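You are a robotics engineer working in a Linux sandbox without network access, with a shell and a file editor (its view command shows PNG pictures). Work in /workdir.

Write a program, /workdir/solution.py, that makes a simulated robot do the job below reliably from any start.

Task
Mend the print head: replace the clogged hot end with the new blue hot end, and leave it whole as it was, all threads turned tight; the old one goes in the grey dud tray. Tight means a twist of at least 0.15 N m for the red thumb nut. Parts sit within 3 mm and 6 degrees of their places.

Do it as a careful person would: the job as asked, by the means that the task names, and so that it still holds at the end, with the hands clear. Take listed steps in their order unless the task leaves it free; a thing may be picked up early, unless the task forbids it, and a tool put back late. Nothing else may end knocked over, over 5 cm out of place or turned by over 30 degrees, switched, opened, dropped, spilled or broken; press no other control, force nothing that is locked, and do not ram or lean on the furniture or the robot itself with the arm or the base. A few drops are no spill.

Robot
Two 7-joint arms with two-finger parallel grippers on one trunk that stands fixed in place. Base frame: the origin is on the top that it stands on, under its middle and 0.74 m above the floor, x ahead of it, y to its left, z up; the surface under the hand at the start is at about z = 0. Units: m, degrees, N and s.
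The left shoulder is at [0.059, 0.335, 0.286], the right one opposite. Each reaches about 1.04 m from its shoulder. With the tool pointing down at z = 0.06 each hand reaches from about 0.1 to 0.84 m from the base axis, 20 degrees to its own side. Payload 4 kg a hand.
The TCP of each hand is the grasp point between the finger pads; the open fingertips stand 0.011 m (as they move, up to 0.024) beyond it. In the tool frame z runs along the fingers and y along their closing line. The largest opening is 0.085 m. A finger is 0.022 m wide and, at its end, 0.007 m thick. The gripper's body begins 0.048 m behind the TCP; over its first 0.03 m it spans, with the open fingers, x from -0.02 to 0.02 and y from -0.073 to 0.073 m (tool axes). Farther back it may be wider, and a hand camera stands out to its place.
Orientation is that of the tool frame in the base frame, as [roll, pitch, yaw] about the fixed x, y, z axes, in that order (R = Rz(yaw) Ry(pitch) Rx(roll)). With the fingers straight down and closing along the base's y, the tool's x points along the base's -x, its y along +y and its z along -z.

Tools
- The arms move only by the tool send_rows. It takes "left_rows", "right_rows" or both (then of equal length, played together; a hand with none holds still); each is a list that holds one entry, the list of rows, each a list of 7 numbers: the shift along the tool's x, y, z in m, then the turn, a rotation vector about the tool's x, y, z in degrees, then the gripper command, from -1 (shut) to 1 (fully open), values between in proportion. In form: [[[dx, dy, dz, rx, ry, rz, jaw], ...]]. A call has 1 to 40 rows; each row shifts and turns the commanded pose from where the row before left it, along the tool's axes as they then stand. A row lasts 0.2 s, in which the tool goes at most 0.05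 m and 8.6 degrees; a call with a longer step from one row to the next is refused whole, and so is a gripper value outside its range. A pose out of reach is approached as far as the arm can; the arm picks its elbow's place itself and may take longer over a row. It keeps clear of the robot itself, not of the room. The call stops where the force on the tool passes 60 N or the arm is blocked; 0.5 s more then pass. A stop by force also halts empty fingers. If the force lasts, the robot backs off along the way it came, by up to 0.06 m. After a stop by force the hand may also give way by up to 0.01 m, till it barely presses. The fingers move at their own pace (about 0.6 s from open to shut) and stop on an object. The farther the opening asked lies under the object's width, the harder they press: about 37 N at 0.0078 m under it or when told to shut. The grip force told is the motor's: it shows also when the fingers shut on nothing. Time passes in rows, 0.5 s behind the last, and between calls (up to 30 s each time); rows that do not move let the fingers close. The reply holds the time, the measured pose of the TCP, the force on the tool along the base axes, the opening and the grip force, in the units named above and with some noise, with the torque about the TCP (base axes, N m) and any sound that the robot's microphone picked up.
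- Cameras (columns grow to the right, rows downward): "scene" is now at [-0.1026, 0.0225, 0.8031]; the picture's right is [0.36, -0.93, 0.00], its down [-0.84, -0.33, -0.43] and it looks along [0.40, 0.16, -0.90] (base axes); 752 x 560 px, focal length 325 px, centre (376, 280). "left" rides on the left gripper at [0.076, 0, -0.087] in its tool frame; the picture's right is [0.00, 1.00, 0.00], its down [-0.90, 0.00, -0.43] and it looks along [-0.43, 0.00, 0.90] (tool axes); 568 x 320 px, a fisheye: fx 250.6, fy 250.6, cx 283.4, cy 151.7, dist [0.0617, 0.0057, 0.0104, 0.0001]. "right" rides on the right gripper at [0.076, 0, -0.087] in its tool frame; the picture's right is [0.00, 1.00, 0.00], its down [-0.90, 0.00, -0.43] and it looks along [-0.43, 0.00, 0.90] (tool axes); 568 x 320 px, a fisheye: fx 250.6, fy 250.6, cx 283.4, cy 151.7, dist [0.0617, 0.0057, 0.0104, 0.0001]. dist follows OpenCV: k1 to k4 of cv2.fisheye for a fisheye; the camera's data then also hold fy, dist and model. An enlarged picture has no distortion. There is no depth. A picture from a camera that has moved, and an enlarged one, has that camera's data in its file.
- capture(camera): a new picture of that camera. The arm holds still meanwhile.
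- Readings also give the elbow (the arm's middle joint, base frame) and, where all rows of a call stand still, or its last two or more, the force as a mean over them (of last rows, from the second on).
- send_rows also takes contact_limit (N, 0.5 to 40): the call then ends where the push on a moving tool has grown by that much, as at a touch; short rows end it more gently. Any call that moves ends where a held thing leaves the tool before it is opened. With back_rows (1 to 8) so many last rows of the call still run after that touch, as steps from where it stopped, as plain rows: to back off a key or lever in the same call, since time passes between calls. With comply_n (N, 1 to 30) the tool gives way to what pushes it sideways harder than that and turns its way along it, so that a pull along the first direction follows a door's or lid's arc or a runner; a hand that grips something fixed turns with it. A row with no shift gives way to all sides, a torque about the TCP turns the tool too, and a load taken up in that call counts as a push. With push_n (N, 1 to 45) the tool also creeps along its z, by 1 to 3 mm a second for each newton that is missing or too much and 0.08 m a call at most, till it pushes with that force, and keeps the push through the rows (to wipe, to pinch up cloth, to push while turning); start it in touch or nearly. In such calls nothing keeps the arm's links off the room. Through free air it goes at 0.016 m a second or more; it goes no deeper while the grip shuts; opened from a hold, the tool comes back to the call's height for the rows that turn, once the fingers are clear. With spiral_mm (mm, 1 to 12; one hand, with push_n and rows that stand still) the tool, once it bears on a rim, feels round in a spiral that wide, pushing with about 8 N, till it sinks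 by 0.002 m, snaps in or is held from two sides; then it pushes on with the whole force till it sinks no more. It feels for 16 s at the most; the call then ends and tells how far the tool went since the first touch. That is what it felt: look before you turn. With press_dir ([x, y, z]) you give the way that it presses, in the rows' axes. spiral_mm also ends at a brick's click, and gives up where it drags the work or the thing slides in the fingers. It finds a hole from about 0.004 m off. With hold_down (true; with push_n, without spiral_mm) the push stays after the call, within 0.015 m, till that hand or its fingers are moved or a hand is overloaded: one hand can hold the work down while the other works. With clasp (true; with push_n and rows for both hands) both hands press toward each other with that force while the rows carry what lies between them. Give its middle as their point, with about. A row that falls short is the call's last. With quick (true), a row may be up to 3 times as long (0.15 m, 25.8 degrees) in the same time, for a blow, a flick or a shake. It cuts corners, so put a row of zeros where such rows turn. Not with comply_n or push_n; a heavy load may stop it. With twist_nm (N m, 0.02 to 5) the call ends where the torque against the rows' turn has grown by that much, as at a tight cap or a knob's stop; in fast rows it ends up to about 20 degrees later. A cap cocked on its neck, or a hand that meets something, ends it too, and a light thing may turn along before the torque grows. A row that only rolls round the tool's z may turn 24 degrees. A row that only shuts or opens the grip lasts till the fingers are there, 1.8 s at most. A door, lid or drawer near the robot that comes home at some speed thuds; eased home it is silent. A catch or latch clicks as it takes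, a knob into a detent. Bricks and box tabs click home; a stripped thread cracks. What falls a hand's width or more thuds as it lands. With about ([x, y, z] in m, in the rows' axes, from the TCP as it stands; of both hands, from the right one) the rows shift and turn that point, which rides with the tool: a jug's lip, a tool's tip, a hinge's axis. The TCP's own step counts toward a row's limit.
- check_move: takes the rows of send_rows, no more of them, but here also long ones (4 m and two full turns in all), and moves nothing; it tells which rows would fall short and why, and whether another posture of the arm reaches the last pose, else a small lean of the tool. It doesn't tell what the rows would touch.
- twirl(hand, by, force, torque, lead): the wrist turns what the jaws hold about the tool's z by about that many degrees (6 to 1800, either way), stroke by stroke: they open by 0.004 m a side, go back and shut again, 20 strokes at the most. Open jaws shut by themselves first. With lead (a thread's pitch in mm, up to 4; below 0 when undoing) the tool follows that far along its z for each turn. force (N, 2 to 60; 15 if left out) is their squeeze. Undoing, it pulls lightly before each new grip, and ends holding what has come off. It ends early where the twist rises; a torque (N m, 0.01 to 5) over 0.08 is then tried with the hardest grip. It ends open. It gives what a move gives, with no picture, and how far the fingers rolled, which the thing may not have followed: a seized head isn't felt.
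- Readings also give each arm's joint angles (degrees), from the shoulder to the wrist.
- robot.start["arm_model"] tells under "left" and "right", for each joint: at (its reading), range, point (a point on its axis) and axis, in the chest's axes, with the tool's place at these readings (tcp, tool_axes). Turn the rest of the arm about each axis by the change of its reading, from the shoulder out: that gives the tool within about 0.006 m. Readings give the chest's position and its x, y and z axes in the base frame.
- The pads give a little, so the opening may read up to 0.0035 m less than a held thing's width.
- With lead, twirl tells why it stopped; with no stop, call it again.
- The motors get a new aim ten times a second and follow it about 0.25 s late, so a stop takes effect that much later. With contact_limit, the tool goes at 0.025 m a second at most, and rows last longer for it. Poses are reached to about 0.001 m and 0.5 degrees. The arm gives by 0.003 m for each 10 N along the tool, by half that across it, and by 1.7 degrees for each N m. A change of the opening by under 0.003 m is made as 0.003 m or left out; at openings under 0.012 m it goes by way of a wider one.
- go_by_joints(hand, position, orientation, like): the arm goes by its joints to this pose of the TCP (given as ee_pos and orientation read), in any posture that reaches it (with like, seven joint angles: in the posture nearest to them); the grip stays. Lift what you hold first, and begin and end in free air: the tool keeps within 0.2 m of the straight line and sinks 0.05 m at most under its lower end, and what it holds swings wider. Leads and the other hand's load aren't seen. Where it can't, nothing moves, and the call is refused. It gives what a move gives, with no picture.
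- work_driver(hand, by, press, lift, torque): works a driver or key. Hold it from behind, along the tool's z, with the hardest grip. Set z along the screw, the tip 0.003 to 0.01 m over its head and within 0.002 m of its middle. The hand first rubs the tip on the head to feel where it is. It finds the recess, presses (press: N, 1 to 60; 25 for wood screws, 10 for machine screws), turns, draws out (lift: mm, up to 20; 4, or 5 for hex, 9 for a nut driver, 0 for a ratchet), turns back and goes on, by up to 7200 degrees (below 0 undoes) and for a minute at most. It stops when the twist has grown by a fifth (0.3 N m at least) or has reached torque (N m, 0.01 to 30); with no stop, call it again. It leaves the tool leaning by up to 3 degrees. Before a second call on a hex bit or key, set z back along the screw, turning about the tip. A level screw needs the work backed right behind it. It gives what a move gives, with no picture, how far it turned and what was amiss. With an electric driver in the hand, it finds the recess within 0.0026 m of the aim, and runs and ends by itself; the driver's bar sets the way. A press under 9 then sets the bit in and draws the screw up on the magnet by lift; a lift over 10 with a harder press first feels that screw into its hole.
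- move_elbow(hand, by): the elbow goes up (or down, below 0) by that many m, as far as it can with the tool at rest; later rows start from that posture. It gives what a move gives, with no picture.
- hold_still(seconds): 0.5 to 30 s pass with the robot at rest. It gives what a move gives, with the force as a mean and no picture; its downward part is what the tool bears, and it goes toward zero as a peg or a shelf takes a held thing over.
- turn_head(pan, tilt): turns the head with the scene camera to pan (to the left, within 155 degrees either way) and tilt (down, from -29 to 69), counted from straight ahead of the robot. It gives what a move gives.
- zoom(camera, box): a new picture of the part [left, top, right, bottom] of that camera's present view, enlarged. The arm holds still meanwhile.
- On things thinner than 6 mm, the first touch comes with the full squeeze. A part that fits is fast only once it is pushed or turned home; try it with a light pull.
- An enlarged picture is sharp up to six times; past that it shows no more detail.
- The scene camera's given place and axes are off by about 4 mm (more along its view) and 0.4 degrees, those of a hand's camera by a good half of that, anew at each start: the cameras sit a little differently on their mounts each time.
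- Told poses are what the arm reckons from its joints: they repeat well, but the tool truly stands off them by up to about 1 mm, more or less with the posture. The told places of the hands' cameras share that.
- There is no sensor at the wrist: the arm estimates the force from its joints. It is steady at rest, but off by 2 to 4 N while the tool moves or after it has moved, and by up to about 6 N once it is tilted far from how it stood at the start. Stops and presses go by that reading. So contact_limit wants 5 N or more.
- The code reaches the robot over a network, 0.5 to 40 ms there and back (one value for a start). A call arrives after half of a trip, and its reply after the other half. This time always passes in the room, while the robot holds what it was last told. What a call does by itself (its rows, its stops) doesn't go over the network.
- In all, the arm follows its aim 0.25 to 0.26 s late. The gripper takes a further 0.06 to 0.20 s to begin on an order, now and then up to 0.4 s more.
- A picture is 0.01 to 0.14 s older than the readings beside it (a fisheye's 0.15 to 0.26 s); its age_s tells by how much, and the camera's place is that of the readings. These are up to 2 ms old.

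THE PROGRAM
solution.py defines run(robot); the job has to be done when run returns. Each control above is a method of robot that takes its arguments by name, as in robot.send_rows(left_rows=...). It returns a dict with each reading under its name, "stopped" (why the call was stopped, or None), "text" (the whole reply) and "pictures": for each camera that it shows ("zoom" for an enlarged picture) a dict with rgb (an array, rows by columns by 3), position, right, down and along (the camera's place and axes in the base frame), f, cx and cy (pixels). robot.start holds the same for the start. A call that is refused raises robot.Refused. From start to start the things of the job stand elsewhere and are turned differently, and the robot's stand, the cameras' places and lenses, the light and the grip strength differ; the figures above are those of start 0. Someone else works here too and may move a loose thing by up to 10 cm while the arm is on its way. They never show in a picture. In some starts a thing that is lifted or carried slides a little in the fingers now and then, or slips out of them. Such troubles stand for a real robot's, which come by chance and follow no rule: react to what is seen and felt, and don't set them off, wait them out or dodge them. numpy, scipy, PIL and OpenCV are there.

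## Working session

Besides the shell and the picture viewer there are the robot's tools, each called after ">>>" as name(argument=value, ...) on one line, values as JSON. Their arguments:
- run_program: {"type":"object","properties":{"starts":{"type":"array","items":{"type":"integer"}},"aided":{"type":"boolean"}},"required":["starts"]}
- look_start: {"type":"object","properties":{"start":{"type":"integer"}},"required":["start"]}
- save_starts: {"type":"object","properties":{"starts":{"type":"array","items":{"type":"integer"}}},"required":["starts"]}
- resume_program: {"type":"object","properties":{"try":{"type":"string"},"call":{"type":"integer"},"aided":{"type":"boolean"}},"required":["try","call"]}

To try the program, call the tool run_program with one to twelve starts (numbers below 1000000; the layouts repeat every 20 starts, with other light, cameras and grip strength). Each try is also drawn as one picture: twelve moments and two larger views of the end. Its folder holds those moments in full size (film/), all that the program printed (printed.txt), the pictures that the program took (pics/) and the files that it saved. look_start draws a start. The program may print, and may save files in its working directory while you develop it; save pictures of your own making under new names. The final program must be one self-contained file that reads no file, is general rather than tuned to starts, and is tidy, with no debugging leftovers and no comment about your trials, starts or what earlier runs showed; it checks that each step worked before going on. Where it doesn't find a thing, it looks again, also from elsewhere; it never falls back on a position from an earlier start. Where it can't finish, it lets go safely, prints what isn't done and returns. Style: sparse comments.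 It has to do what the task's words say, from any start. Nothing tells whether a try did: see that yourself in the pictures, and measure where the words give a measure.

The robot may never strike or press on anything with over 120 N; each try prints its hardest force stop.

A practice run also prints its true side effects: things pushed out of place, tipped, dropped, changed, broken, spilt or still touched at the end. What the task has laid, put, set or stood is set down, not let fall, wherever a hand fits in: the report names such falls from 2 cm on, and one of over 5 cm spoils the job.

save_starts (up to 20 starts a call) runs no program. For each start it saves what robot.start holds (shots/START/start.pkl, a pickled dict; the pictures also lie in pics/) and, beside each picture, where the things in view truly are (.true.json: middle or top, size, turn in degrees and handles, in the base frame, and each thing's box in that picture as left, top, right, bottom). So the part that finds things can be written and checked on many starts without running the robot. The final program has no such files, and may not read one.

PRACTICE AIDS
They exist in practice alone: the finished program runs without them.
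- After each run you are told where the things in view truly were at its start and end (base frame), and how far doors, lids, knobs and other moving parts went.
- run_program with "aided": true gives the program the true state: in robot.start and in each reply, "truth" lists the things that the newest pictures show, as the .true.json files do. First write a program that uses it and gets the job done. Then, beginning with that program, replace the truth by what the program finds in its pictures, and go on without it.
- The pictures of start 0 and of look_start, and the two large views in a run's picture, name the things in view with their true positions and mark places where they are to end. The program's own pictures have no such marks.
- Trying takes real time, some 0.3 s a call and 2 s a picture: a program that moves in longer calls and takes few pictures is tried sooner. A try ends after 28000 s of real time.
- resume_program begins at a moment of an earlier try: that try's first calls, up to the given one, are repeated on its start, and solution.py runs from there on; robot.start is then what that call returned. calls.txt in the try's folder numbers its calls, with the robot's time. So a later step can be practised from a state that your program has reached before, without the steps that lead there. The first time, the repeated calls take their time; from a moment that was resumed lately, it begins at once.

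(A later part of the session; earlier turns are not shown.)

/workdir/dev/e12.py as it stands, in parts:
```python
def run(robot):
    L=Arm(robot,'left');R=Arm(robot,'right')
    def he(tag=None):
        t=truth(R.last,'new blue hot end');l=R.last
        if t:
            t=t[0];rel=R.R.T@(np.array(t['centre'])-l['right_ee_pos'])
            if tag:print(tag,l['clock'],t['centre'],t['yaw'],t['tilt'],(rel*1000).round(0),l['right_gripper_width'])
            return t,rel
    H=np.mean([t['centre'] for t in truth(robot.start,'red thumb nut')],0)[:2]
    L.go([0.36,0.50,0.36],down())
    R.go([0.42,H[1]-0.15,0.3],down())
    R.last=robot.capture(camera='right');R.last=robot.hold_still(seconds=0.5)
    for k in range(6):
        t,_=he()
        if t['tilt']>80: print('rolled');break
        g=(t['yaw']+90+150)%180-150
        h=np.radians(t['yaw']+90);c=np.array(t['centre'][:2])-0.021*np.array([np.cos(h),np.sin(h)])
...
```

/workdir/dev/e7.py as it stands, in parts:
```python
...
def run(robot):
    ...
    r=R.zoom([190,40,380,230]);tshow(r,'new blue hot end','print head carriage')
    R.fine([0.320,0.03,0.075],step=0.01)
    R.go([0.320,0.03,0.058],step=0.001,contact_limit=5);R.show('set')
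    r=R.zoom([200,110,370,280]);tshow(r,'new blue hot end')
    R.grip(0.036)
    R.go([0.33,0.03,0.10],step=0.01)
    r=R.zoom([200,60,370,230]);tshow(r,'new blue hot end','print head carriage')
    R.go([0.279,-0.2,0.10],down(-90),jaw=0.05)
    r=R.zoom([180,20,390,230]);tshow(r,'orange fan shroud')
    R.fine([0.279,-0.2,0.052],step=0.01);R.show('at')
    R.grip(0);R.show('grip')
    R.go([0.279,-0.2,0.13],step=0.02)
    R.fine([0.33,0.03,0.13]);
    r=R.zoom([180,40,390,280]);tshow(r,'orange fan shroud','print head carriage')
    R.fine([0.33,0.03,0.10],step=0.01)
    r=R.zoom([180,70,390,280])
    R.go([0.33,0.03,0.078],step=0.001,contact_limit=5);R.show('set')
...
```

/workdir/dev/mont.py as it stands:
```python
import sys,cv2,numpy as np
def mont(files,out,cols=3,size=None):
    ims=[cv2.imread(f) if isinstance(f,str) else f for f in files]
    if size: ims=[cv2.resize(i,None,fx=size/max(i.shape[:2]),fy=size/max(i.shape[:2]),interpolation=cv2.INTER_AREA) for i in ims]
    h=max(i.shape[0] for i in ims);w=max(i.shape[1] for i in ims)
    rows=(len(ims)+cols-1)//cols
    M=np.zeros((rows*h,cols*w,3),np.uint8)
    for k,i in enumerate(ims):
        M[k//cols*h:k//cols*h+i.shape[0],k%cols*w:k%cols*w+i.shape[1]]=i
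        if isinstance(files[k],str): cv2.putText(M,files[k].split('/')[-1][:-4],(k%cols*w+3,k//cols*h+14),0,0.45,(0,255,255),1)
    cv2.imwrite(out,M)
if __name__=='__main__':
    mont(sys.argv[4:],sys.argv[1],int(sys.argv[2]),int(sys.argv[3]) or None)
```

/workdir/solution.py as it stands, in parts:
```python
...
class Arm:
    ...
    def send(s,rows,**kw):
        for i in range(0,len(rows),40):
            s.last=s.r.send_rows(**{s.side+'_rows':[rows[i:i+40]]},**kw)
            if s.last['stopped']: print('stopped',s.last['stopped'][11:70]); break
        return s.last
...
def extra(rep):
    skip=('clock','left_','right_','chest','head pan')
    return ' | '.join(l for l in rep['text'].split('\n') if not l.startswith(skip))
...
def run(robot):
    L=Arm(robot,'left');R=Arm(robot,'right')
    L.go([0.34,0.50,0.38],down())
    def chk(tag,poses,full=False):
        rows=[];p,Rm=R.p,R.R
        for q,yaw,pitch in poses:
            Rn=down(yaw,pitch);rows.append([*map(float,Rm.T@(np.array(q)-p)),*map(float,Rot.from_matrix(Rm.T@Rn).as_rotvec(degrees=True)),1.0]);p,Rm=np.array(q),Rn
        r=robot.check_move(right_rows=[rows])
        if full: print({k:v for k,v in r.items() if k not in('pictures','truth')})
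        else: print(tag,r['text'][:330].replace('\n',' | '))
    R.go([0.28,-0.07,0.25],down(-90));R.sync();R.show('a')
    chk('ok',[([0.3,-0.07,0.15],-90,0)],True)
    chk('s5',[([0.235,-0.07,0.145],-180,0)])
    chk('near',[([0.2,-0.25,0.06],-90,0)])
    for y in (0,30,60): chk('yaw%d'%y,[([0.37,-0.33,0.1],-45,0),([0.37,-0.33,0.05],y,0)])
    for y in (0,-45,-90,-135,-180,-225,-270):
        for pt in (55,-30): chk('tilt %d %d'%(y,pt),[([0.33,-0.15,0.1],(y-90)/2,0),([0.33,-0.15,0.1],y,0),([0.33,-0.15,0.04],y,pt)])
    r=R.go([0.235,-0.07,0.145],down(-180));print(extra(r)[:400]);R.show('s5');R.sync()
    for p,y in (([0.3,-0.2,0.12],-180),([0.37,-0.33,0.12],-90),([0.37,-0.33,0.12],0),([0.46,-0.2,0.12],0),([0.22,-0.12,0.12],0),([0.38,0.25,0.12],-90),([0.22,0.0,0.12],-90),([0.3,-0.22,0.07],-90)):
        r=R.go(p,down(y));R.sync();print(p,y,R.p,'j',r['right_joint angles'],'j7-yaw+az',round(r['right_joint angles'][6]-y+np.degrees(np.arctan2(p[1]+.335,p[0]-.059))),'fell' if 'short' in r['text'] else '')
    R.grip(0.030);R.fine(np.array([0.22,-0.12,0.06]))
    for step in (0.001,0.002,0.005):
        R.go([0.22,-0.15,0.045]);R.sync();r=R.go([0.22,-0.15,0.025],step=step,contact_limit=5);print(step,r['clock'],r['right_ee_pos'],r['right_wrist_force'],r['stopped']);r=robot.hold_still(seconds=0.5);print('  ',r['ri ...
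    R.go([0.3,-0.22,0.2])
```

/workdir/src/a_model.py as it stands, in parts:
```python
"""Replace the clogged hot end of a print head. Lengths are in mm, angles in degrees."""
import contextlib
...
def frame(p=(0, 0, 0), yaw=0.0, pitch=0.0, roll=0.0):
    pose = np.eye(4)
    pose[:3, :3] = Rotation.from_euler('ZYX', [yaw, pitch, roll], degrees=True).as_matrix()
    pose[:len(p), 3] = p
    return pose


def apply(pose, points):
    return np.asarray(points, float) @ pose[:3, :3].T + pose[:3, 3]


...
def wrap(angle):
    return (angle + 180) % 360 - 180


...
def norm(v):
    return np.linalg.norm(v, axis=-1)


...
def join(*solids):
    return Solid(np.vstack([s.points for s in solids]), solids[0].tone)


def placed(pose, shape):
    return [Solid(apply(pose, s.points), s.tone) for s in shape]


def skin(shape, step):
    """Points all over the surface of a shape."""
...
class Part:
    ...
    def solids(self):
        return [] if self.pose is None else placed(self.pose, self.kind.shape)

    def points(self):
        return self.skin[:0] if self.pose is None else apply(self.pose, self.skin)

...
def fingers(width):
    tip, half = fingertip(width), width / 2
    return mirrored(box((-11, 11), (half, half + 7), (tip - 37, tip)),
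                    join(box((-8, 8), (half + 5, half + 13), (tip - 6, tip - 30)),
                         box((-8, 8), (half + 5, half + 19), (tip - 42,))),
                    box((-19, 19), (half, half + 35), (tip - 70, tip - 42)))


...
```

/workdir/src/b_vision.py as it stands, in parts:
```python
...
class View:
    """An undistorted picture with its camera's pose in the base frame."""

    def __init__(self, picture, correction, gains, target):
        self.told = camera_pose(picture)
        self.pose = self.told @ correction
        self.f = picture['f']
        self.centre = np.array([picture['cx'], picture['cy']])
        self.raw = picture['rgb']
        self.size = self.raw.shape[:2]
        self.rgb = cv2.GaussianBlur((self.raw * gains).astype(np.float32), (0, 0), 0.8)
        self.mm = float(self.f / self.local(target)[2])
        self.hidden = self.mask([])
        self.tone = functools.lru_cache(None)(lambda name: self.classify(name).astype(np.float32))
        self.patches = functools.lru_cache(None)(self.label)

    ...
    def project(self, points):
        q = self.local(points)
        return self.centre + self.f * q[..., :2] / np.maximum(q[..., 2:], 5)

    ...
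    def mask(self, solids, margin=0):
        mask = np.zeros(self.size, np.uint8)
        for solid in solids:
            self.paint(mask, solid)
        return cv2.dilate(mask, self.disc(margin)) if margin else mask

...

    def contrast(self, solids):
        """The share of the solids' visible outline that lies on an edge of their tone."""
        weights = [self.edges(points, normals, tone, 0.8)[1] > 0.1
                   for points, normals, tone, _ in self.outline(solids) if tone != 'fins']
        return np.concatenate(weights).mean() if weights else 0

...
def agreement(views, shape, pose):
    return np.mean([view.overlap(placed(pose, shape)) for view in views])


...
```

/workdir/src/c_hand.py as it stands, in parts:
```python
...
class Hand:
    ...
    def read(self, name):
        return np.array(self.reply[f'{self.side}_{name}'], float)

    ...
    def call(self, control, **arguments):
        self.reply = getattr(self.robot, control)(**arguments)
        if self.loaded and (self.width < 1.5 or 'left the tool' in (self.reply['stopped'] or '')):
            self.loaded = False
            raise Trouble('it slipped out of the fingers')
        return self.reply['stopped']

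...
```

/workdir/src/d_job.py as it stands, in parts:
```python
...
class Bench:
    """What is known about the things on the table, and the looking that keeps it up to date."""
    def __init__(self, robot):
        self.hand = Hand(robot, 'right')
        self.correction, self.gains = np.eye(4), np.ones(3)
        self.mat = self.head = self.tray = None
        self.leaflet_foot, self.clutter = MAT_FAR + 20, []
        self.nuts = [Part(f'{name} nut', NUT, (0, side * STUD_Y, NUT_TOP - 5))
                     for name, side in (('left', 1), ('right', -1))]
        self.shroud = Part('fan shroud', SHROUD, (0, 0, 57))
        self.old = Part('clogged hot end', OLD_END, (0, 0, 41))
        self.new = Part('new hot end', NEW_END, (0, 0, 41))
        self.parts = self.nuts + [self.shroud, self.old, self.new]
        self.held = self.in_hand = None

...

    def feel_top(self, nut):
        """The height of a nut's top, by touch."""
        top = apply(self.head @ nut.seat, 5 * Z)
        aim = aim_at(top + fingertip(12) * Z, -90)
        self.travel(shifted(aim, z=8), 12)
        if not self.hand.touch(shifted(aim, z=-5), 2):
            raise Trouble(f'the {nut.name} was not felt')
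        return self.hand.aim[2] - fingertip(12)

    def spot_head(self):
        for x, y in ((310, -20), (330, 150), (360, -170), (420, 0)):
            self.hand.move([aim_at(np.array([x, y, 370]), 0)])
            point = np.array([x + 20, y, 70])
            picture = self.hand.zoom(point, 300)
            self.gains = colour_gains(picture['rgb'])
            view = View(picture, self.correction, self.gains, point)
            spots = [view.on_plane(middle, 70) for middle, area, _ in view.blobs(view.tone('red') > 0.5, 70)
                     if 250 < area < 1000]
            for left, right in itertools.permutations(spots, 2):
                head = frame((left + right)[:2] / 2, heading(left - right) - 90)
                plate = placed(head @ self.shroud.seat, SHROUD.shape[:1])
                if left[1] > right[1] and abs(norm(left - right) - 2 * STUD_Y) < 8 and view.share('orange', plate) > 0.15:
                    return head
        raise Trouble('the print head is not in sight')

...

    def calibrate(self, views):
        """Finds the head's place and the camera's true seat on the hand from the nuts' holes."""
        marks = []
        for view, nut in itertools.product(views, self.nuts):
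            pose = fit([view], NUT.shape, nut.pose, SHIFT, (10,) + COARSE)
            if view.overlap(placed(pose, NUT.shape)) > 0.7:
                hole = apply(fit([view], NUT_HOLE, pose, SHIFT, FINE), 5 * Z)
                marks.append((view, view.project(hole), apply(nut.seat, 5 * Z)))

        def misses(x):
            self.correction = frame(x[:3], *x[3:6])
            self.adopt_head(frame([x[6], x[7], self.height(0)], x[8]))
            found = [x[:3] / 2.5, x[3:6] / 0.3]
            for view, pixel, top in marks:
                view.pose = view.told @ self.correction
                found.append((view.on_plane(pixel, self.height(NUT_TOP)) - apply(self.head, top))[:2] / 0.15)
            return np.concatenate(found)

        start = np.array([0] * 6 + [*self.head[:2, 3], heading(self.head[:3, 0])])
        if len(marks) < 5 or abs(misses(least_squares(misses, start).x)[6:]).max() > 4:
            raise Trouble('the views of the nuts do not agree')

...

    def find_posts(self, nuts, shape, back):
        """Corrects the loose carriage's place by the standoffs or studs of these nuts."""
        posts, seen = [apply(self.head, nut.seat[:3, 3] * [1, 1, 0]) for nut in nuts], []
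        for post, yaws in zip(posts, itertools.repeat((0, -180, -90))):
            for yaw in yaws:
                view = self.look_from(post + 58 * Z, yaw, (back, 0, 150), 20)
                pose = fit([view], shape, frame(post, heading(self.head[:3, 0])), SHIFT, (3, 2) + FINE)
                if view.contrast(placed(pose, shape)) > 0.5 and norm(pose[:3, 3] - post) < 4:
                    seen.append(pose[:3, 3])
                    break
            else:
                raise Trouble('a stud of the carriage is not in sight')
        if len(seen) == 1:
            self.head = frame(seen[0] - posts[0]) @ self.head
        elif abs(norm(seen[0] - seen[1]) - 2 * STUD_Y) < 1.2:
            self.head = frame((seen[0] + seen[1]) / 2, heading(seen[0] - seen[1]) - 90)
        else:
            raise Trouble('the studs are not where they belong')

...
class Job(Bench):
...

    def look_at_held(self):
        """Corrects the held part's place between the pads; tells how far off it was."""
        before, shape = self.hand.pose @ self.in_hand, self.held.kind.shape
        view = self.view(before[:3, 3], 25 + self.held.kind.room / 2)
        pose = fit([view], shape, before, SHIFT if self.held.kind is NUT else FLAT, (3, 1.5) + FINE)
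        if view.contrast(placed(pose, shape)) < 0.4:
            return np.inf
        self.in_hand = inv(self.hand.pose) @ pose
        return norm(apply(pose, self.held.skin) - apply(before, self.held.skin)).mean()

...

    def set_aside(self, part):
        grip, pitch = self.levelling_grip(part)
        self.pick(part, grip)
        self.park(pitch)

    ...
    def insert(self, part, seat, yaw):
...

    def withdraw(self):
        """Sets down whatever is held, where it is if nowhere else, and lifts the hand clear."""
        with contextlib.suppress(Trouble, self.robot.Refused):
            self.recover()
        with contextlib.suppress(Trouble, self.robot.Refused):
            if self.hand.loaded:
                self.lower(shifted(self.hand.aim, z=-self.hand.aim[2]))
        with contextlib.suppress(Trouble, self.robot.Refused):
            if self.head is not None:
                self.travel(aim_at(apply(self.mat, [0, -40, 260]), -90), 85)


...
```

```bash
cd /workdir; cat > dev/hook.py <<'EOF'


# ---------------------------------------------------------------- dev hook (practice only)
import time as _time, pickle as _pickle, traceback as _tb, os as _os, base64 as _b64
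np.set_printoptions(precision=2, suppress=True, linewidth=220)
_S = dict(truth={}, clock=0, n=0, t0=_time.time(), job=None, views=[], depth=0)
_OPT = dict()
_STATE = None
def _log(*a):
    with open('log.txt', 'a') as f:
        print('%4d %5.0f' % (_S['n'], _S['clock']), ' ' * _S['depth'], *a, file=f)
def _p(T):
    if T is None: return 'None'
    e = Rotation.from_matrix(T[:3, :3]).as_euler('ZYX', degrees=True)
    return '%.1f %.1f %.1f ypr %.1f %.1f %.1f' % (*T[:3, 3], *e)
def _s(v):
    if isinstance(v, Part): return v.name
    if isinstance(v, Grip): return 'grip%s o%d c%.1f' % (v.aim.round(1), v.opening, v.cost)
    if isinstance(v, np.ndarray): return _p(v) if v.shape == (4, 4) else str(v.round(1))
    if isinstance(v, (tuple, list)): return '(' + ', '.join(map(_s, v[:3])) + ')'
    if isinstance(v, (float, np.floating)): return '%.2f' % v
    if isinstance(v, (View, Solid, Kind)): return '.'
    return str(v)[:60]
class _Robot:
    def __init__(s, r): s._r = r; s.start = r.start; s.Refused = r.Refused
    def __getattr__(s, name):
        def f(**kw):
            _S['n'] += 1
            try: rep = getattr(s._r, name)(**kw)
            except s.Refused as e:
                _log('REFUSED', name, str(e)[:200]); raise
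            _S['clock'] = rep.get('clock', _S['clock'])
            t = rep.get('truth')
            if t:
                t = t.get('things', t) if isinstance(t, dict) else t
                _S['truth'] = t
            skip = ('clock', 'left_', 'right_', 'chest', 'head pan')
            ex = ' | '.join(l for l in rep['text'].split('\n') if not l.startswith(skip) and 'allow' not in l)
            if name == 'twirl' or (name == 'send_rows' and ('sound' in ex or 'short' in ex or (rep['stopped'] and 'contact_limit' not in kw) or 'left the' in ex)):
                _log('>>', name, rep['right_ee_pos'], rep['right_gripper_width'], rep['right_wrist_force'], ex[:230])
            return rep
        return f
_NAMES = {'left nut': 'red thumb nut', 'right nut': 'red thumb nut', 'fan shroud': 'orange fan shroud', 'clogged hot end': 'clogged hot end', 'new hot end': 'new blue hot end'}
def _truth(part, pose):
    c = [t for t in _S['truth'] if t['name'] == _NAMES[part.name] and 'centre' in t]
    if not c: return 'no truth'
    if pose is None: return 'T ' + str([(t['centre'], t['yaw'], t['tilt']) for t in c])
    mid = apply(pose, (part.skin.min(0) + part.skin.max(0)) / 2)
    t = min(c, key=lambda t: norm(np.array(t['centre']) * 1000 - mid))
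    return 'err %s Tyaw %s Ttilt %s' % ((mid - np.array(t['centre']) * 1000).round(1), wrap(t['yaw'] + 90), t['tilt'])
def _wrap(cls, name, after=None, quiet=False):
    g = getattr(cls, name)
    def f(self, *a, **k):
        t = _time.process_time()
        if not quiet: _log(name, ' '.join(map(_s, a)))
        _S['depth'] += 1
        try: r = g(self, *a, **k)
        except Trouble as e:
            _log('!!', name, e); raise
        finally: _S['depth'] -= 1
        if after: _log(' =' + name, after(self, r, *a), 'cpu %.0f' % (_time.process_time() - t) if _time.process_time() - t > 3 else '')
        return r
    setattr(cls, name, f)
_wrap(Bench, 'spot_head', lambda s, r: _p(r) + ' gains ' + str(s.gains), True)
_wrap(Bench, 'calibrate', lambda s, r, v: 'corr ' + _p(s.correction) + ' head ' + _p(s.head) + ' ' + _truth(s.nuts[0], s.nuts[0].pose), True)
_wrap(Bench, 'feel_top', lambda s, r, n: '%.2f' % r, True)
_wrap(Bench, 'find_posts', lambda s, r, *a: 'rel ' + _p(inv(s.mat) @ s.head), True)
_wrap(Bench, 'survey', lambda s, r, *a: 'tray ' + _p(s.tray) + ' clutter ' + str([c.points.mean(0)[:2].round().tolist() for c in s.clutter]), True)
_wrap(Bench, 'locate', lambda s, r, p: p.name + ' ' + _p(p.pose) + ' ' + _truth(p, p.pose), True)
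_wrap(Bench, 'inspect', lambda s, r, p, pt, e: _s(pt) + ' ' + str(_S.pop('scores', '')) + (' NONE ' + _truth(p, None) if r is None else ''), True)
_wrap(Job, 'look_at_held', lambda s, r: '%.2f inhand %s %s c%.2f' % (r, _p(DOWN @ s.in_hand), _truth(s.held, s.hand.pose @ s.in_hand), _S.get('contrast', -1)), True)
_wrap(Job, 'pick', lambda s, r, *a: 'w %.1f' % s.hand.width)
_wrap(Job, 'insert', lambda s, r, p, seat, y: 'dz %.2f' % (s.hand.pose @ s.in_hand - seat)[2, 3])
_wrap(Job, 'lower', lambda s, r, aim: 'dz %.1f at %s' % (s.hand.aim[2] - aim[2], _s(aim)), True)
for _n in ('unscrew', 'tighten', 'set_aside', 'withdraw'): _wrap(Job, _n)
_rec = recognise
def recognise(views, kind, guesses):
    r = _rec(views, kind, guesses); _S.setdefault('scores', []).append('%d:%.2f' % (len(guesses), r[1])); _S['raw'] = r[0]
    _S['scores'].append('z%.1f p%.0f r%.0f' % (r[0][2, 3], *Rotation.from_matrix(r[0][:3, :3]).as_euler('ZYX', degrees=True)[1:]))
    return r
_con = View.contrast
def _contrast(s, solids):
    r = _con(s, solids); _S['contrast'] = r
    if solids[0].tone in ('bright', 'plain'): _log('post', solids[0].points.mean(0).round(2), 'c%.2f' % r)
    return r
View.contrast = _contrast
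_view = Bench.view
def _viewf(s, point, radius):
    v = _view(s, point, radius)
    _S['views'].append(dict(n=_S['n'], corr=s.correction, gains=s.gains, point=point, pose=s.hand.pose, w=s.hand.width, truth=_S['truth'], head=s.head, in_hand=s.in_hand))
    _pickle.dump(_S['views'], open('views.pkl', 'wb'))
    return v
Bench.view = _viewf
_persist = Job.persist
def _save(s):
    d = {k: getattr(s, k) for k in ('correction', 'gains', 'mat', 'head', 'tray', 'leaflet_foot')}
    d['clutter'] = [c.points for c in s.clutter]; d['poses'] = [p.pose for p in s.parts]; d['tight'] = [s.parts.index(n) for n in s.tight]
    d['mount'] = s.hand.mount; d['opening'] = s.hand.opening; d['lens'] = {k: v for k, v in s.hand.lens.items() if k != 'rgb'}; d['step'] = _S['step']
    _pickle.dump(d, open('state%d_call%d.pkl' % (_S['step'], _S['n']), 'wb'))
def _persistf(s, step):
    _S['step'] = _S.get('step', -1) + 1
    if _STATE and _S['step'] < _STATE['step']: return
    if _S['step'] > _OPT.get('last', 99): raise Unfinished
    _log('#### step', _S['step'], 'real %.0f' % (_time.time() - _S['t0'])); _save(s)
    return _persist(s, step)
Job.persist = _persistf
_init = Job.__init__
def _initf(s, robot):
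    if _STATE:
        robot.start = dict(robot.start, pictures={'right': dict(_STATE['lens'], rgb=np.zeros((320, 568, 3), np.uint8))})
    _init(s, robot); _S['job'] = s
    if _STATE:
        for k in ('correction', 'gains', 'mat', 'head', 'tray', 'leaflet_foot'): setattr(s, k, _STATE[k])
        s.clutter = [Solid(c, None) for c in _STATE['clutter']]; s.tight = [s.parts[i] for i in _STATE['tight']]
        for p, q in zip(s.parts, _STATE['poses']): p.pose = q
        s.hand.mount = _STATE['mount']; s.hand.opening = _STATE['opening']
Job.__init__ = _initf
_run = run
def run(robot):
    if _STATE: _S['n'] = _STATE['call']
    try: _run(_Robot(robot))
    except Exception:
        _log(_tb.format_exc()); print(_tb.format_exc()[-700:])
    _log('end real %.0f' % (_time.time() - _S['t0']))
EOF
cat > dev/build.py <<'EOF'
"""build.py final | build.py dev [state.pkl] [extra.py ...] [key=value ...]"""
import sys,glob,pickle,base64,re
src=''.join(open(f).read() for f in sorted(glob.glob('/workdir/src/[a-z]_*.py')))
if sys.argv[1]=='dev':
    src+=open('/workdir/dev/hook.py').read()
    for a in sys.argv[2:]:
        if a.endswith('.pkl'):
            d=pickle.load(open(a,'rb'));d['call']=int(re.search(r'call(\d+)',a).group(1))
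            src+='\n_STATE=_pickle.loads(_b64.b64decode(%r))\n'%base64.b64encode(pickle.dumps(d));print('resume at call',d['call'])
        elif a.endswith('.py'): src+='\n'+open(a).read()
        else:
            k,v=a.split('=');src+='\n_OPT[%r]=%s\n'%(k,v)
open('/workdir/solution.py','w').write(src);compile(src,'solution.py','exec');print(len(src.split('\n')),'lines')
EOF
python dev/build.py dev last=1; head -12 runs/012_start7/calls.txt
```

```text
1292 lines
1 4.8 s send_rows
2 6.1 s send_rows
3 7.1 s hold_still
4 7.1 s zoom
5 10.0 s send_rows
6 12.9 s send_rows
7 14.0 s hold_still
8 14.0 s zoom
9 16.9 s send_rows
10 17.9 s hold_still
11 17.9 s zoom
12 20.8 s send_rows
```

>>> run_program(starts=[0,3], aided=true)

```text
start 0: the program ran to its end; ended at 308 s after 69 calls; force stops 0; side effects: none; picture: runs/016_start0/film.png
truly, at the start (base frame, m): new blue hot end middle [0.458, -0.082, 0.021], turned 158.0 degrees; orange fan shroud middle [0.319, 0.03, 0.054], turned -90.0 degrees; red thumb nut middle [0.33, 0.07, 0.065], turned -90.0 degrees; red thumb nut middle [0.33, -0.01, 0.065], turned -90.0 degrees; clogged hot end middle [0.326, 0.03, 0.041], turned -90.0 degrees; dud tray top [0.385, 0.205, 0.014], turned -90.0 degrees; print head carriage middle [0.346, 0.03, 0.044], turned -90.0 degrees; print head leaflet middle [0.611, 0.032, 0.133], turned -89.0 degrees; grey dud tray middle [0.385, 0.205, 0.023], turned -90.0 degrees; print head board middle [0.35, 0.03, 0.015], turned -90.0 degrees
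truly, at the end (base frame, m): new blue hot end middle [0.458, -0.082, 0.021], turned 158.0 degrees; orange fan shroud middle [0.319, 0.03, 0.054], turned -90.0 degrees; red thumb nut middle [0.305, 0.132, 0.019], turned -80.0 degrees; red thumb nut middle [0.33, -0.01, 0.065], turned -90.0 degrees; clogged hot end middle [0.327, 0.03, 0.041], turned -90.0 degrees; dud tray top [0.385, 0.205, 0.014], turned -90.0 degrees; print head carriage middle [0.346, 0.03, 0.044], turned -90.0 degrees; print head board middle [0.35, 0.03, 0.015], turned -90.0 degrees; print head leaflet middle [0.611, 0.032, 0.133], turned -89.0 degrees; grey dud tray middle [0.385, 0.205, 0.023], turned -90.0 degrees
Not done: take off the right nut; take off the fan shroud; put the clogged hot end in the dud tray; fit the new hot end; fit the fan shroud; screw the left nut tight; screw the right nut tight

start 3: the program ran to its end; ended at 306 s after 67 calls; force stops 0; side effects: none; picture: runs/016_start3/film.png
truly, at the start (base frame, m): new blue hot end middle [0.365, -0.226, 0.021], turned 47.0 degrees; orange fan shroud middle [0.319, -0.02, 0.054], turned -90.0 degrees; red thumb nut middle [0.33, 0.02, 0.065], turned -90.0 degrees; red thumb nut middle [0.33, -0.06, 0.065], turned -90.0 degrees; clogged hot end middle [0.326, -0.02, 0.041], turned -90.0 degrees; dud tray top [0.35, 0.111, 0.014], turned -30.0 degrees; print head leaflet middle [0.609, -0.068, 0.133], turned -91.0 degrees; grey dud tray middle [0.35, 0.111, 0.023], turned -30.0 degrees; print head carriage middle [0.346, -0.02, 0.044], turned -90.0 degrees; print head board middle [0.35, -0.02, 0.015], turned -90.0 degrees
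truly, at the end (base frame, m): new blue hot end middle [0.365, -0.226, 0.021], turned 47.0 degrees; orange fan shroud middle [0.319, -0.02, 0.054], turned -90.0 degrees; red thumb nut middle [0.265, 0.065, 0.019], turned -73.0 degrees; red thumb nut middle [0.33, -0.06, 0.065], turned -90.0 degrees; clogged hot end middle [0.327, -0.021, 0.041], turned -90.0 degrees; dud tray top [0.35, 0.111, 0.014], turned -30.0 degrees; print head carriage middle [0.346, -0.02, 0.044], turned -90.0 degrees; print head board middle [0.35, -0.02, 0.015], turned -90.0 degrees; grey dud tray middle [0.35, 0.111, 0.023], turned -30.0 degrees; print head leaflet middle [0.609, -0.068, 0.133], turned -91.0 degrees
Not done: take off the right nut; take off the fan shroud; put the clogged hot end in the dud tray; fit the new hot end; fit the fan shroud; screw the left nut tight; screw the right nut tight
```

```bash
cd /workdir; cat runs/016_start0/log.txt runs/016_start3/log.txt; tail -3 runs/016_start0/calls.txt; ls runs/016_start0
```

```text
   0     0  #### step 0 real 0
   4     6   =spot_head 328.1 29.3 0.0 ypr 0.4 0.0 0.0 gains [1.09 1.17 1.23] 
  15    23   =calibrate corr -1.1 2.1 1.1 ypr 0.0 0.1 -0.0 head 330.4 28.9 0.0 ypr 0.2 0.0 0.0 err [ 0.3 -1.1  0.5] Tyaw 0.0 Ttilt 0 
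  18    32   =feel_top 74.91 
  22    34   =calibrate corr -1.4 3.1 0.3 ypr 0.1 0.2 0.2 head 330.4 28.9 0.9 ypr 0.2 0.0 0.0 err [ 0.3 -1.1  1.4] Tyaw 0.0 Ttilt 0 
  26    40   =survey tray 385.1 206.3 0.9 ypr -179.7 0.0 0.0 clutter [[456.0, -79.0]] 
  26    40  #### step 1 real 54
  34    48    =inspect [330.3  68.9  69.9] ['1:0.87', 'z70.4 p-1 r-5'] 
  34    48   =locate left nut 330.4 68.9 69.9 ypr -1.6 0.0 0.0 err [ 0.4 -1.1  1.4] Tyaw 0.0 Ttilt 0 
  34    48  unscrew left nut
  40   115   >> twirl [0.3289, 0.0698, 0.093] 0.0351 [1.7, -1.7, 1.4] fingers rolled: -720.0 | strokes: 5
  44   187   >> twirl [0.3294, 0.0703, 0.0933] 0.0343 [0.0, -2.2, -1.2] fingers rolled: -720.0 | strokes: 5
  48   257   >> twirl [0.3302, 0.0702, 0.0944] 0.0343 [0.8, -1.4, 1.7] fingers rolled: -720.0 | strokes: 5
  52   279   >> twirl [0.3308, 0.0715, 0.0984] 0.0219 [2.0, -2.1, -1.4] fingers rolled: -200.0 | strokes: 2 | stopped: it has come off its thread and is still held
  59   292    =lower dz 0.1 at [ 305.1  130.    41.2 -102.1    0. ] 
  67   303    =inspect [304.5 130.1  23.2] ['1:0.79', 'z23.6 p5 r10', '23:0.79', 'z23.6 p5 r10'] 
  67   303   =locate left nut 305.8 130.7 23.6 ypr -178.7 4.8 10.0 err [ 1.1 -1.9  1.1] Tyaw 10.0 Ttilt 0 
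  67   303  withdraw 
  69   308  end real 662
   0     0  #### step 0 real 0
   4     8   =spot_head 330.0 -21.1 0.0 ypr -0.1 0.0 0.0 gains [0.9  0.99 1.11] 
  15    25   =calibrate corr 0.0 4.0 -1.7 ypr -0.0 -0.0 0.1 head 331.4 -20.4 0.0 ypr -0.2 0.0 0.0 err [ 1.6 -0.4  0.5] Tyaw 0.0 Ttilt 0 
  18    34   =feel_top 74.71 
  22    37   =calibrate corr 0.0 4.3 -2.3 ypr -0.0 -0.0 0.1 head 331.4 -20.4 0.7 ypr -0.2 0.0 0.0 err [ 1.6 -0.4  1.2] Tyaw 0.0 Ttilt 0 
  26    42   =survey tray 352.7 111.7 0.7 ypr 59.6 0.0 0.0 clutter [[374.0, -232.0]] 
  26    42  #### step 1 real 56
  32    48    =inspect [331.6  19.6  69.7] ['1:0.89', 'z70.3 p1 r-0'] 
  32    48   =locate left nut 331.4 19.3 69.7 ypr -7.3 0.0 0.0 err [ 1.4 -0.7  1.2] Tyaw 0.0 Ttilt 0 
  32    48  unscrew left nut
  40   117   >> twirl [0.3294, 0.0199, 0.0939] 0.0353 [-0.1, -0.8, 1.3] fingers rolled: -720.0 | strokes: 5
  44   187   >> twirl [0.3296, 0.0199, 0.0939] 0.0344 [-0.1, -1.7, 0.6] fingers rolled: -720.0 | strokes: 5
  46   256   >> twirl [0.3299, 0.02, 0.0943] 0.0344 [-0.1, -1.0, 1.6] fingers rolled: -720.0 | strokes: 5
  50   278   >> twirl [0.331, 0.0198, 0.0981] 0.022 [0.0, -1.3, -0.5] fingers rolled: -210.0 | strokes: 2 | stopped: it has come off its thread and is still held
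  57   291    =lower dz 0.1 at [265.   65.1  41.  -96.5   0. ] 
  65   302    =inspect [265.4  64.7  23. ] ['1:0.82', 'z23.0 p7 r-7'] 
  65   302   =locate left nut 266.7 64.4 23.0 ypr -174.7 6.5 -6.8 err [ 2.1 -0.2  0.5] Tyaw 17.0 Ttilt 0 
  65   302  withdraw 
  67   306  end real 634
67 303.2 s zoom
68 304.6 s send_rows
69 307.6 s send_rows
calls.txt
film
film.png
log.txt
pics
printed.txt
solution.py
state0_call0.pkl
state1_call26.pkl
views.pkl
```

```bash
cd /workdir; cat > dev/vis.py <<'EOF'
import sys,json,glob,pickle,time
sys.path.insert(0,'/workdir/dev')
from mont import mont
for f in sorted(glob.glob('/workdir/src/[a-z]_*.py')): exec(open(f).read())
np.set_printoptions(precision=2,suppress=True,linewidth=200)
def loadpic(path):
    p=json.load(open(path[:-4]+'.json'))
    p=dict(p);p['rgb']=cv2.imread(path)[...,::-1].copy()
    return p
def views_of(run):
    return {d['n']:d for d in pickle.load(open(f'/workdir/runs/{run}/views.pkl','rb'))}
def V(run,n,D={}):
    if run not in D: D[run]=views_of(run)
    d=D[run][n];v=View(loadpic(f'/workdir/runs/{run}/pics/{n:03d}_zoom.png'),d['corr'],d['gains'],d['point'])
    v.hidden=v.mask(placed(d['pose'],fingers(d['w'])),1);v.d=d
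    return v
def draw(v,solids,img=None,gain=1.0,col=(0,255,255),crop=None,size=400):
    img=np.clip(v.rgb[...,::-1]*gain,0,255).astype(np.uint8).copy() if img is None else img
    k=1;o=np.zeros(2)
    if crop:
        c=v.project(np.vstack([s.points for s in solids]).mean(0));h=crop*v.mm;k=size/2/h;o=c-h
        img=cv2.warpAffine(img,np.array([[k,0,-o[0]*k],[0,k,-o[1]*k]]),(size,size),flags=cv2.INTER_CUBIC)
    if col:
      for s in solids:
        h=cv2.convexHull(((v.project(s.points)-o)*k).astype(np.float32))
        cv2.polylines(img,[np.round(h*16).astype(np.int32)],True,col,1,cv2.LINE_AA,4)
    return img
def tones(v,*names):
    return (np.clip(np.dstack([v.tone(n) if n else np.zeros(v.size) for n in (list(names)+[None]*3)[:3][::-1]]),0,1)*255).astype(np.uint8)
def pstr(T):
    e=Rotation.from_matrix(T[:3,:3]).as_euler('ZYX',degrees=True)
    return '%7.2f %7.2f %6.2f ypr %6.1f %5.1f %5.1f'%(*T[:3,3],*e)
EOF
cat > /tmp/t.py <<'EOF'
exec(open('/workdir/dev/vis.py').read())
ims=[]
for run,p in (('016_start0',(305,131,22.9)),('016_start3',(266,65,22.7))):
    ns=sorted(views_of(run))[-2:];vs=[V(run,n) for n in ns]
    P=fit(vs,NUT.shape,frame(p),SHIFT);print(pstr(P),agreement(vs,NUT.shape,P),vs[0].mm)
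    Q=fit(vs,NUT.shape,P,LEVEL);print(pstr(Q),agreement(vs,NUT.shape,Q))
    Q=fit(vs,NUT_HOLE,P,(1,1,1,0,0,0),FINE);print('hole',pstr(Q))
    for v in vs: ims+=[draw(v,placed(P,NUT.shape),crop=22,gain=1.5,col=None),draw(v,placed(P,NUT.shape),tones(v,'red','orange','hole'),crop=22)]
mont(ims,'v/a.png',4)
EOF
python /tmp/t.py
```

```text
Traceback (most recent call last):
  File "/tmp/t.py", line 4, in <module>
    ns=sorted(views_of(run))[-2:];vs=[V(run,n) for n in ns]
                                      ~^^^^^^^
  File "<string>", line 14, in V
  File "<string>", line 7, in loadpic
FileNotFoundError: [Errno 2] No such file or directory: '/workdir/runs/016_start0/pics/063_zoom.json'
```

View /workdir/v/a.png

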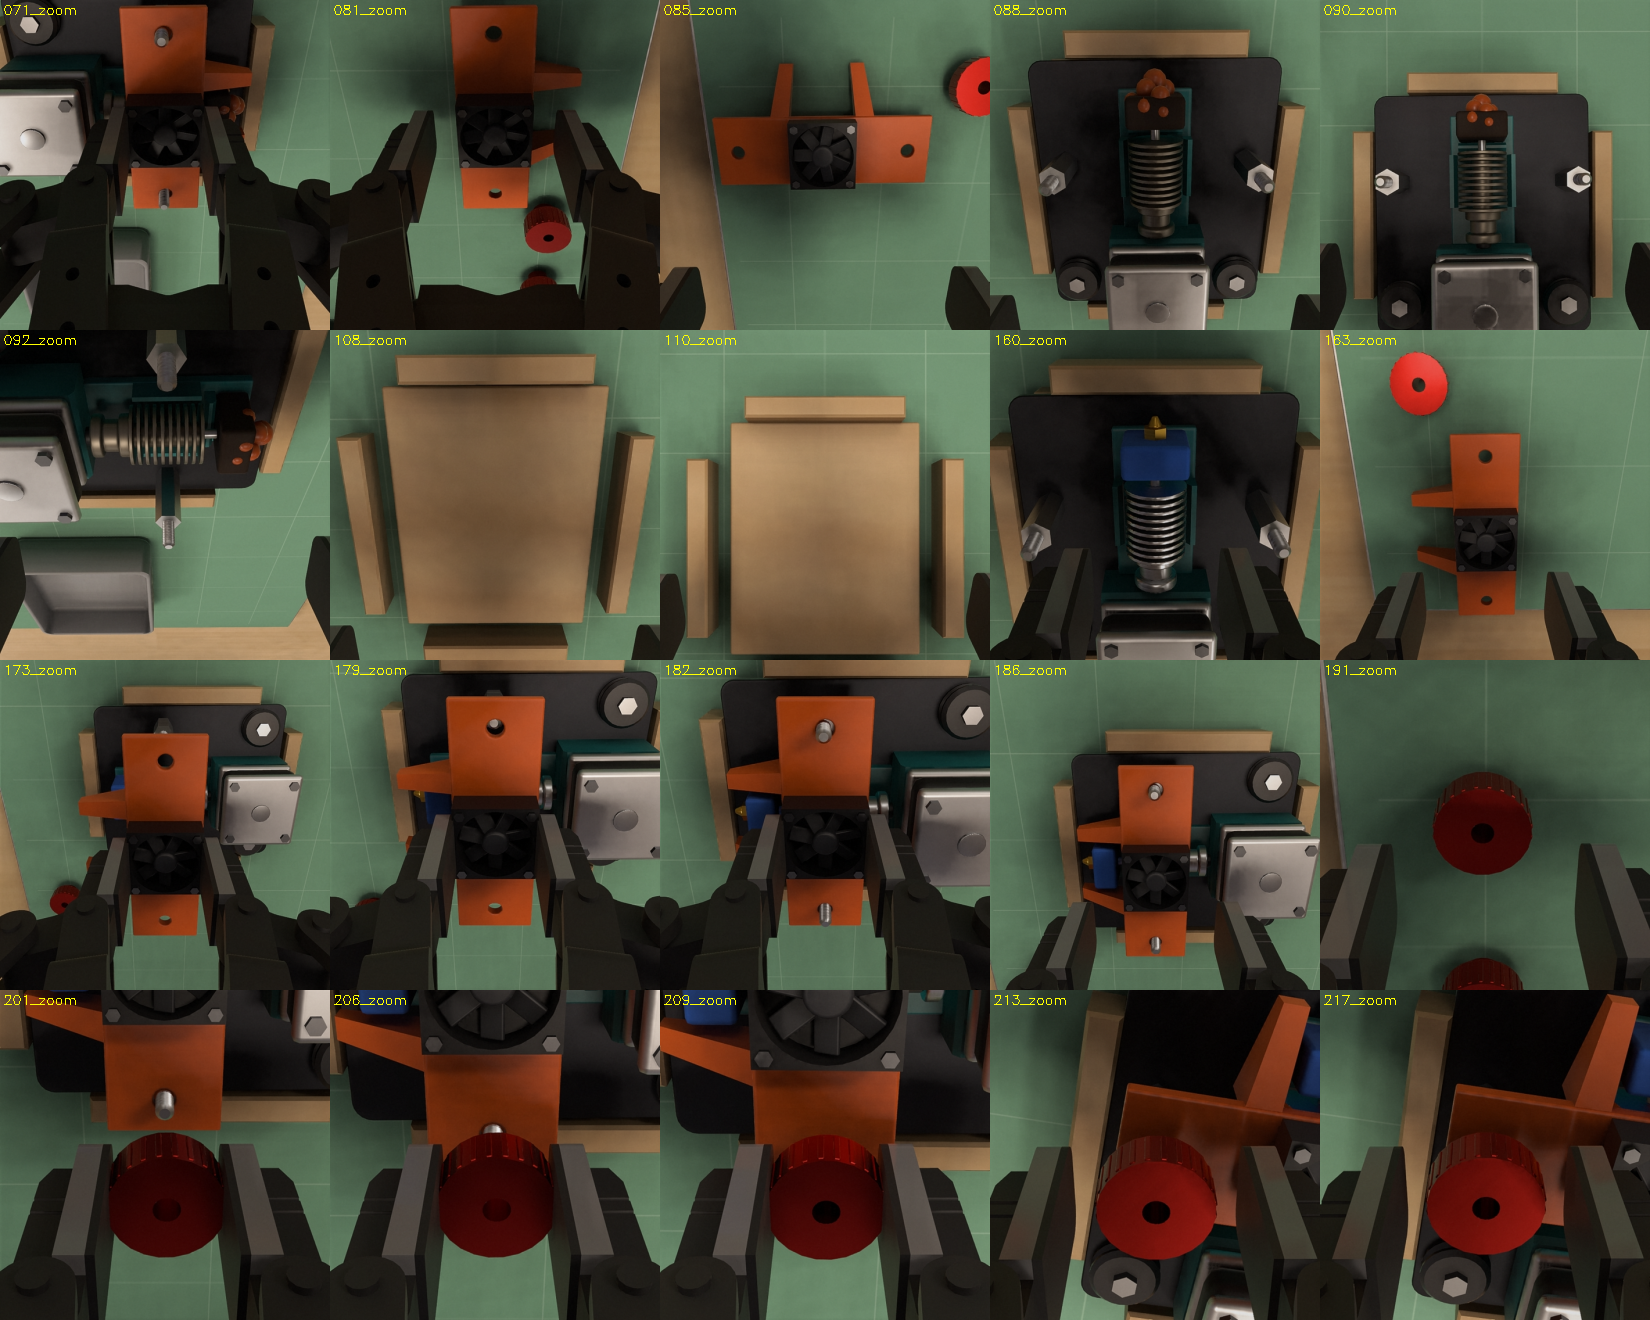

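```bash
cd /workdir; ls runs/016_start0/pics | grep png | tr '\n' ' '; grep zoom runs/016_start0/calls.txt | tr '\n' ';'; python -c "
import pickle;print([d['n'] for d in pickle.load(open('runs/016_start0/views.pkl','rb'))])"; sed -n 50,60p runs/016_start0/calls.txt
```

```text
000_left.png 000_right.png 000_scene.png 005_zoom.png 010_zoom.png 014_zoom.png 019_zoom.png 027_zoom.png 032_zoom.png 037_zoom.png 041_zoom.png 076_zoom.png 080_zoom.png 4 6.1 s zoom;8 10.4 s zoom;11 17.2 s zoom;15 22.9 s zoom;22 34.5 s zoom;26 39.5 s zoom;30 43.8 s zoom;34 47.9 s zoom;63 297.9 s zoom;67 303.2 s zoom;[8, 11, 15, 22, 26, 30, 34, 63, 67]
50 259.3 s send_rows
51 260.0 s send_rows
52 279.1 s twirl
53 279.8 s send_rows
54 279.8 s check_move
55 280.8 s send_rows
56 286.5 s send_rows
57 290.2 s send_rows
58 291.3 s send_rows
59 292.4 s send_rows
60 293.4 s send_rows
```

```bash
cd /workdir; python - <<'EOF'
s=open('dev/vis.py').read()
s=s.replace("""    return {d['n']:d for d in pickle.load(open(f'/workdir/runs/{run}/views.pkl','rb'))}
""","""    D=pickle.load(open(f'/workdir/runs/{run}/views.pkl','rb'))
    fs=sorted(glob.glob(f'/workdir/runs/{run}/pics/*_zoom.png'),key=lambda f:int(f.split('/')[-1].split('_')[0]))
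    return {d['n']:dict(d,file=f) for d,f in zip(D[::-1],fs[::-1])}
""").replace("loadpic(f'/workdir/runs/{run}/pics/{n:03d}_zoom.png')","loadpic(d['file'])")
open('dev/vis.py','w').write(s)
EOF
rm v/a.png; python /tmp/t.py
```

```text
 305.79  130.79  22.90 ypr    0.0   0.0   0.0 0.8219944041738039 3.2154690608053103
 305.74  130.82  23.15 ypr   -3.0   0.0   0.0 0.8266453710444379
hole  305.68  130.77  23.24 ypr    0.0   0.0   0.0
 266.51   64.26  22.70 ypr    0.0   0.0   0.0 0.8430908996595752 3.173607508526755
 266.48   64.27  22.86 ypr    2.4   0.0   0.0 0.8445777250805755
hole  266.45   64.26  23.09 ypr    0.0   0.0   0.0
```

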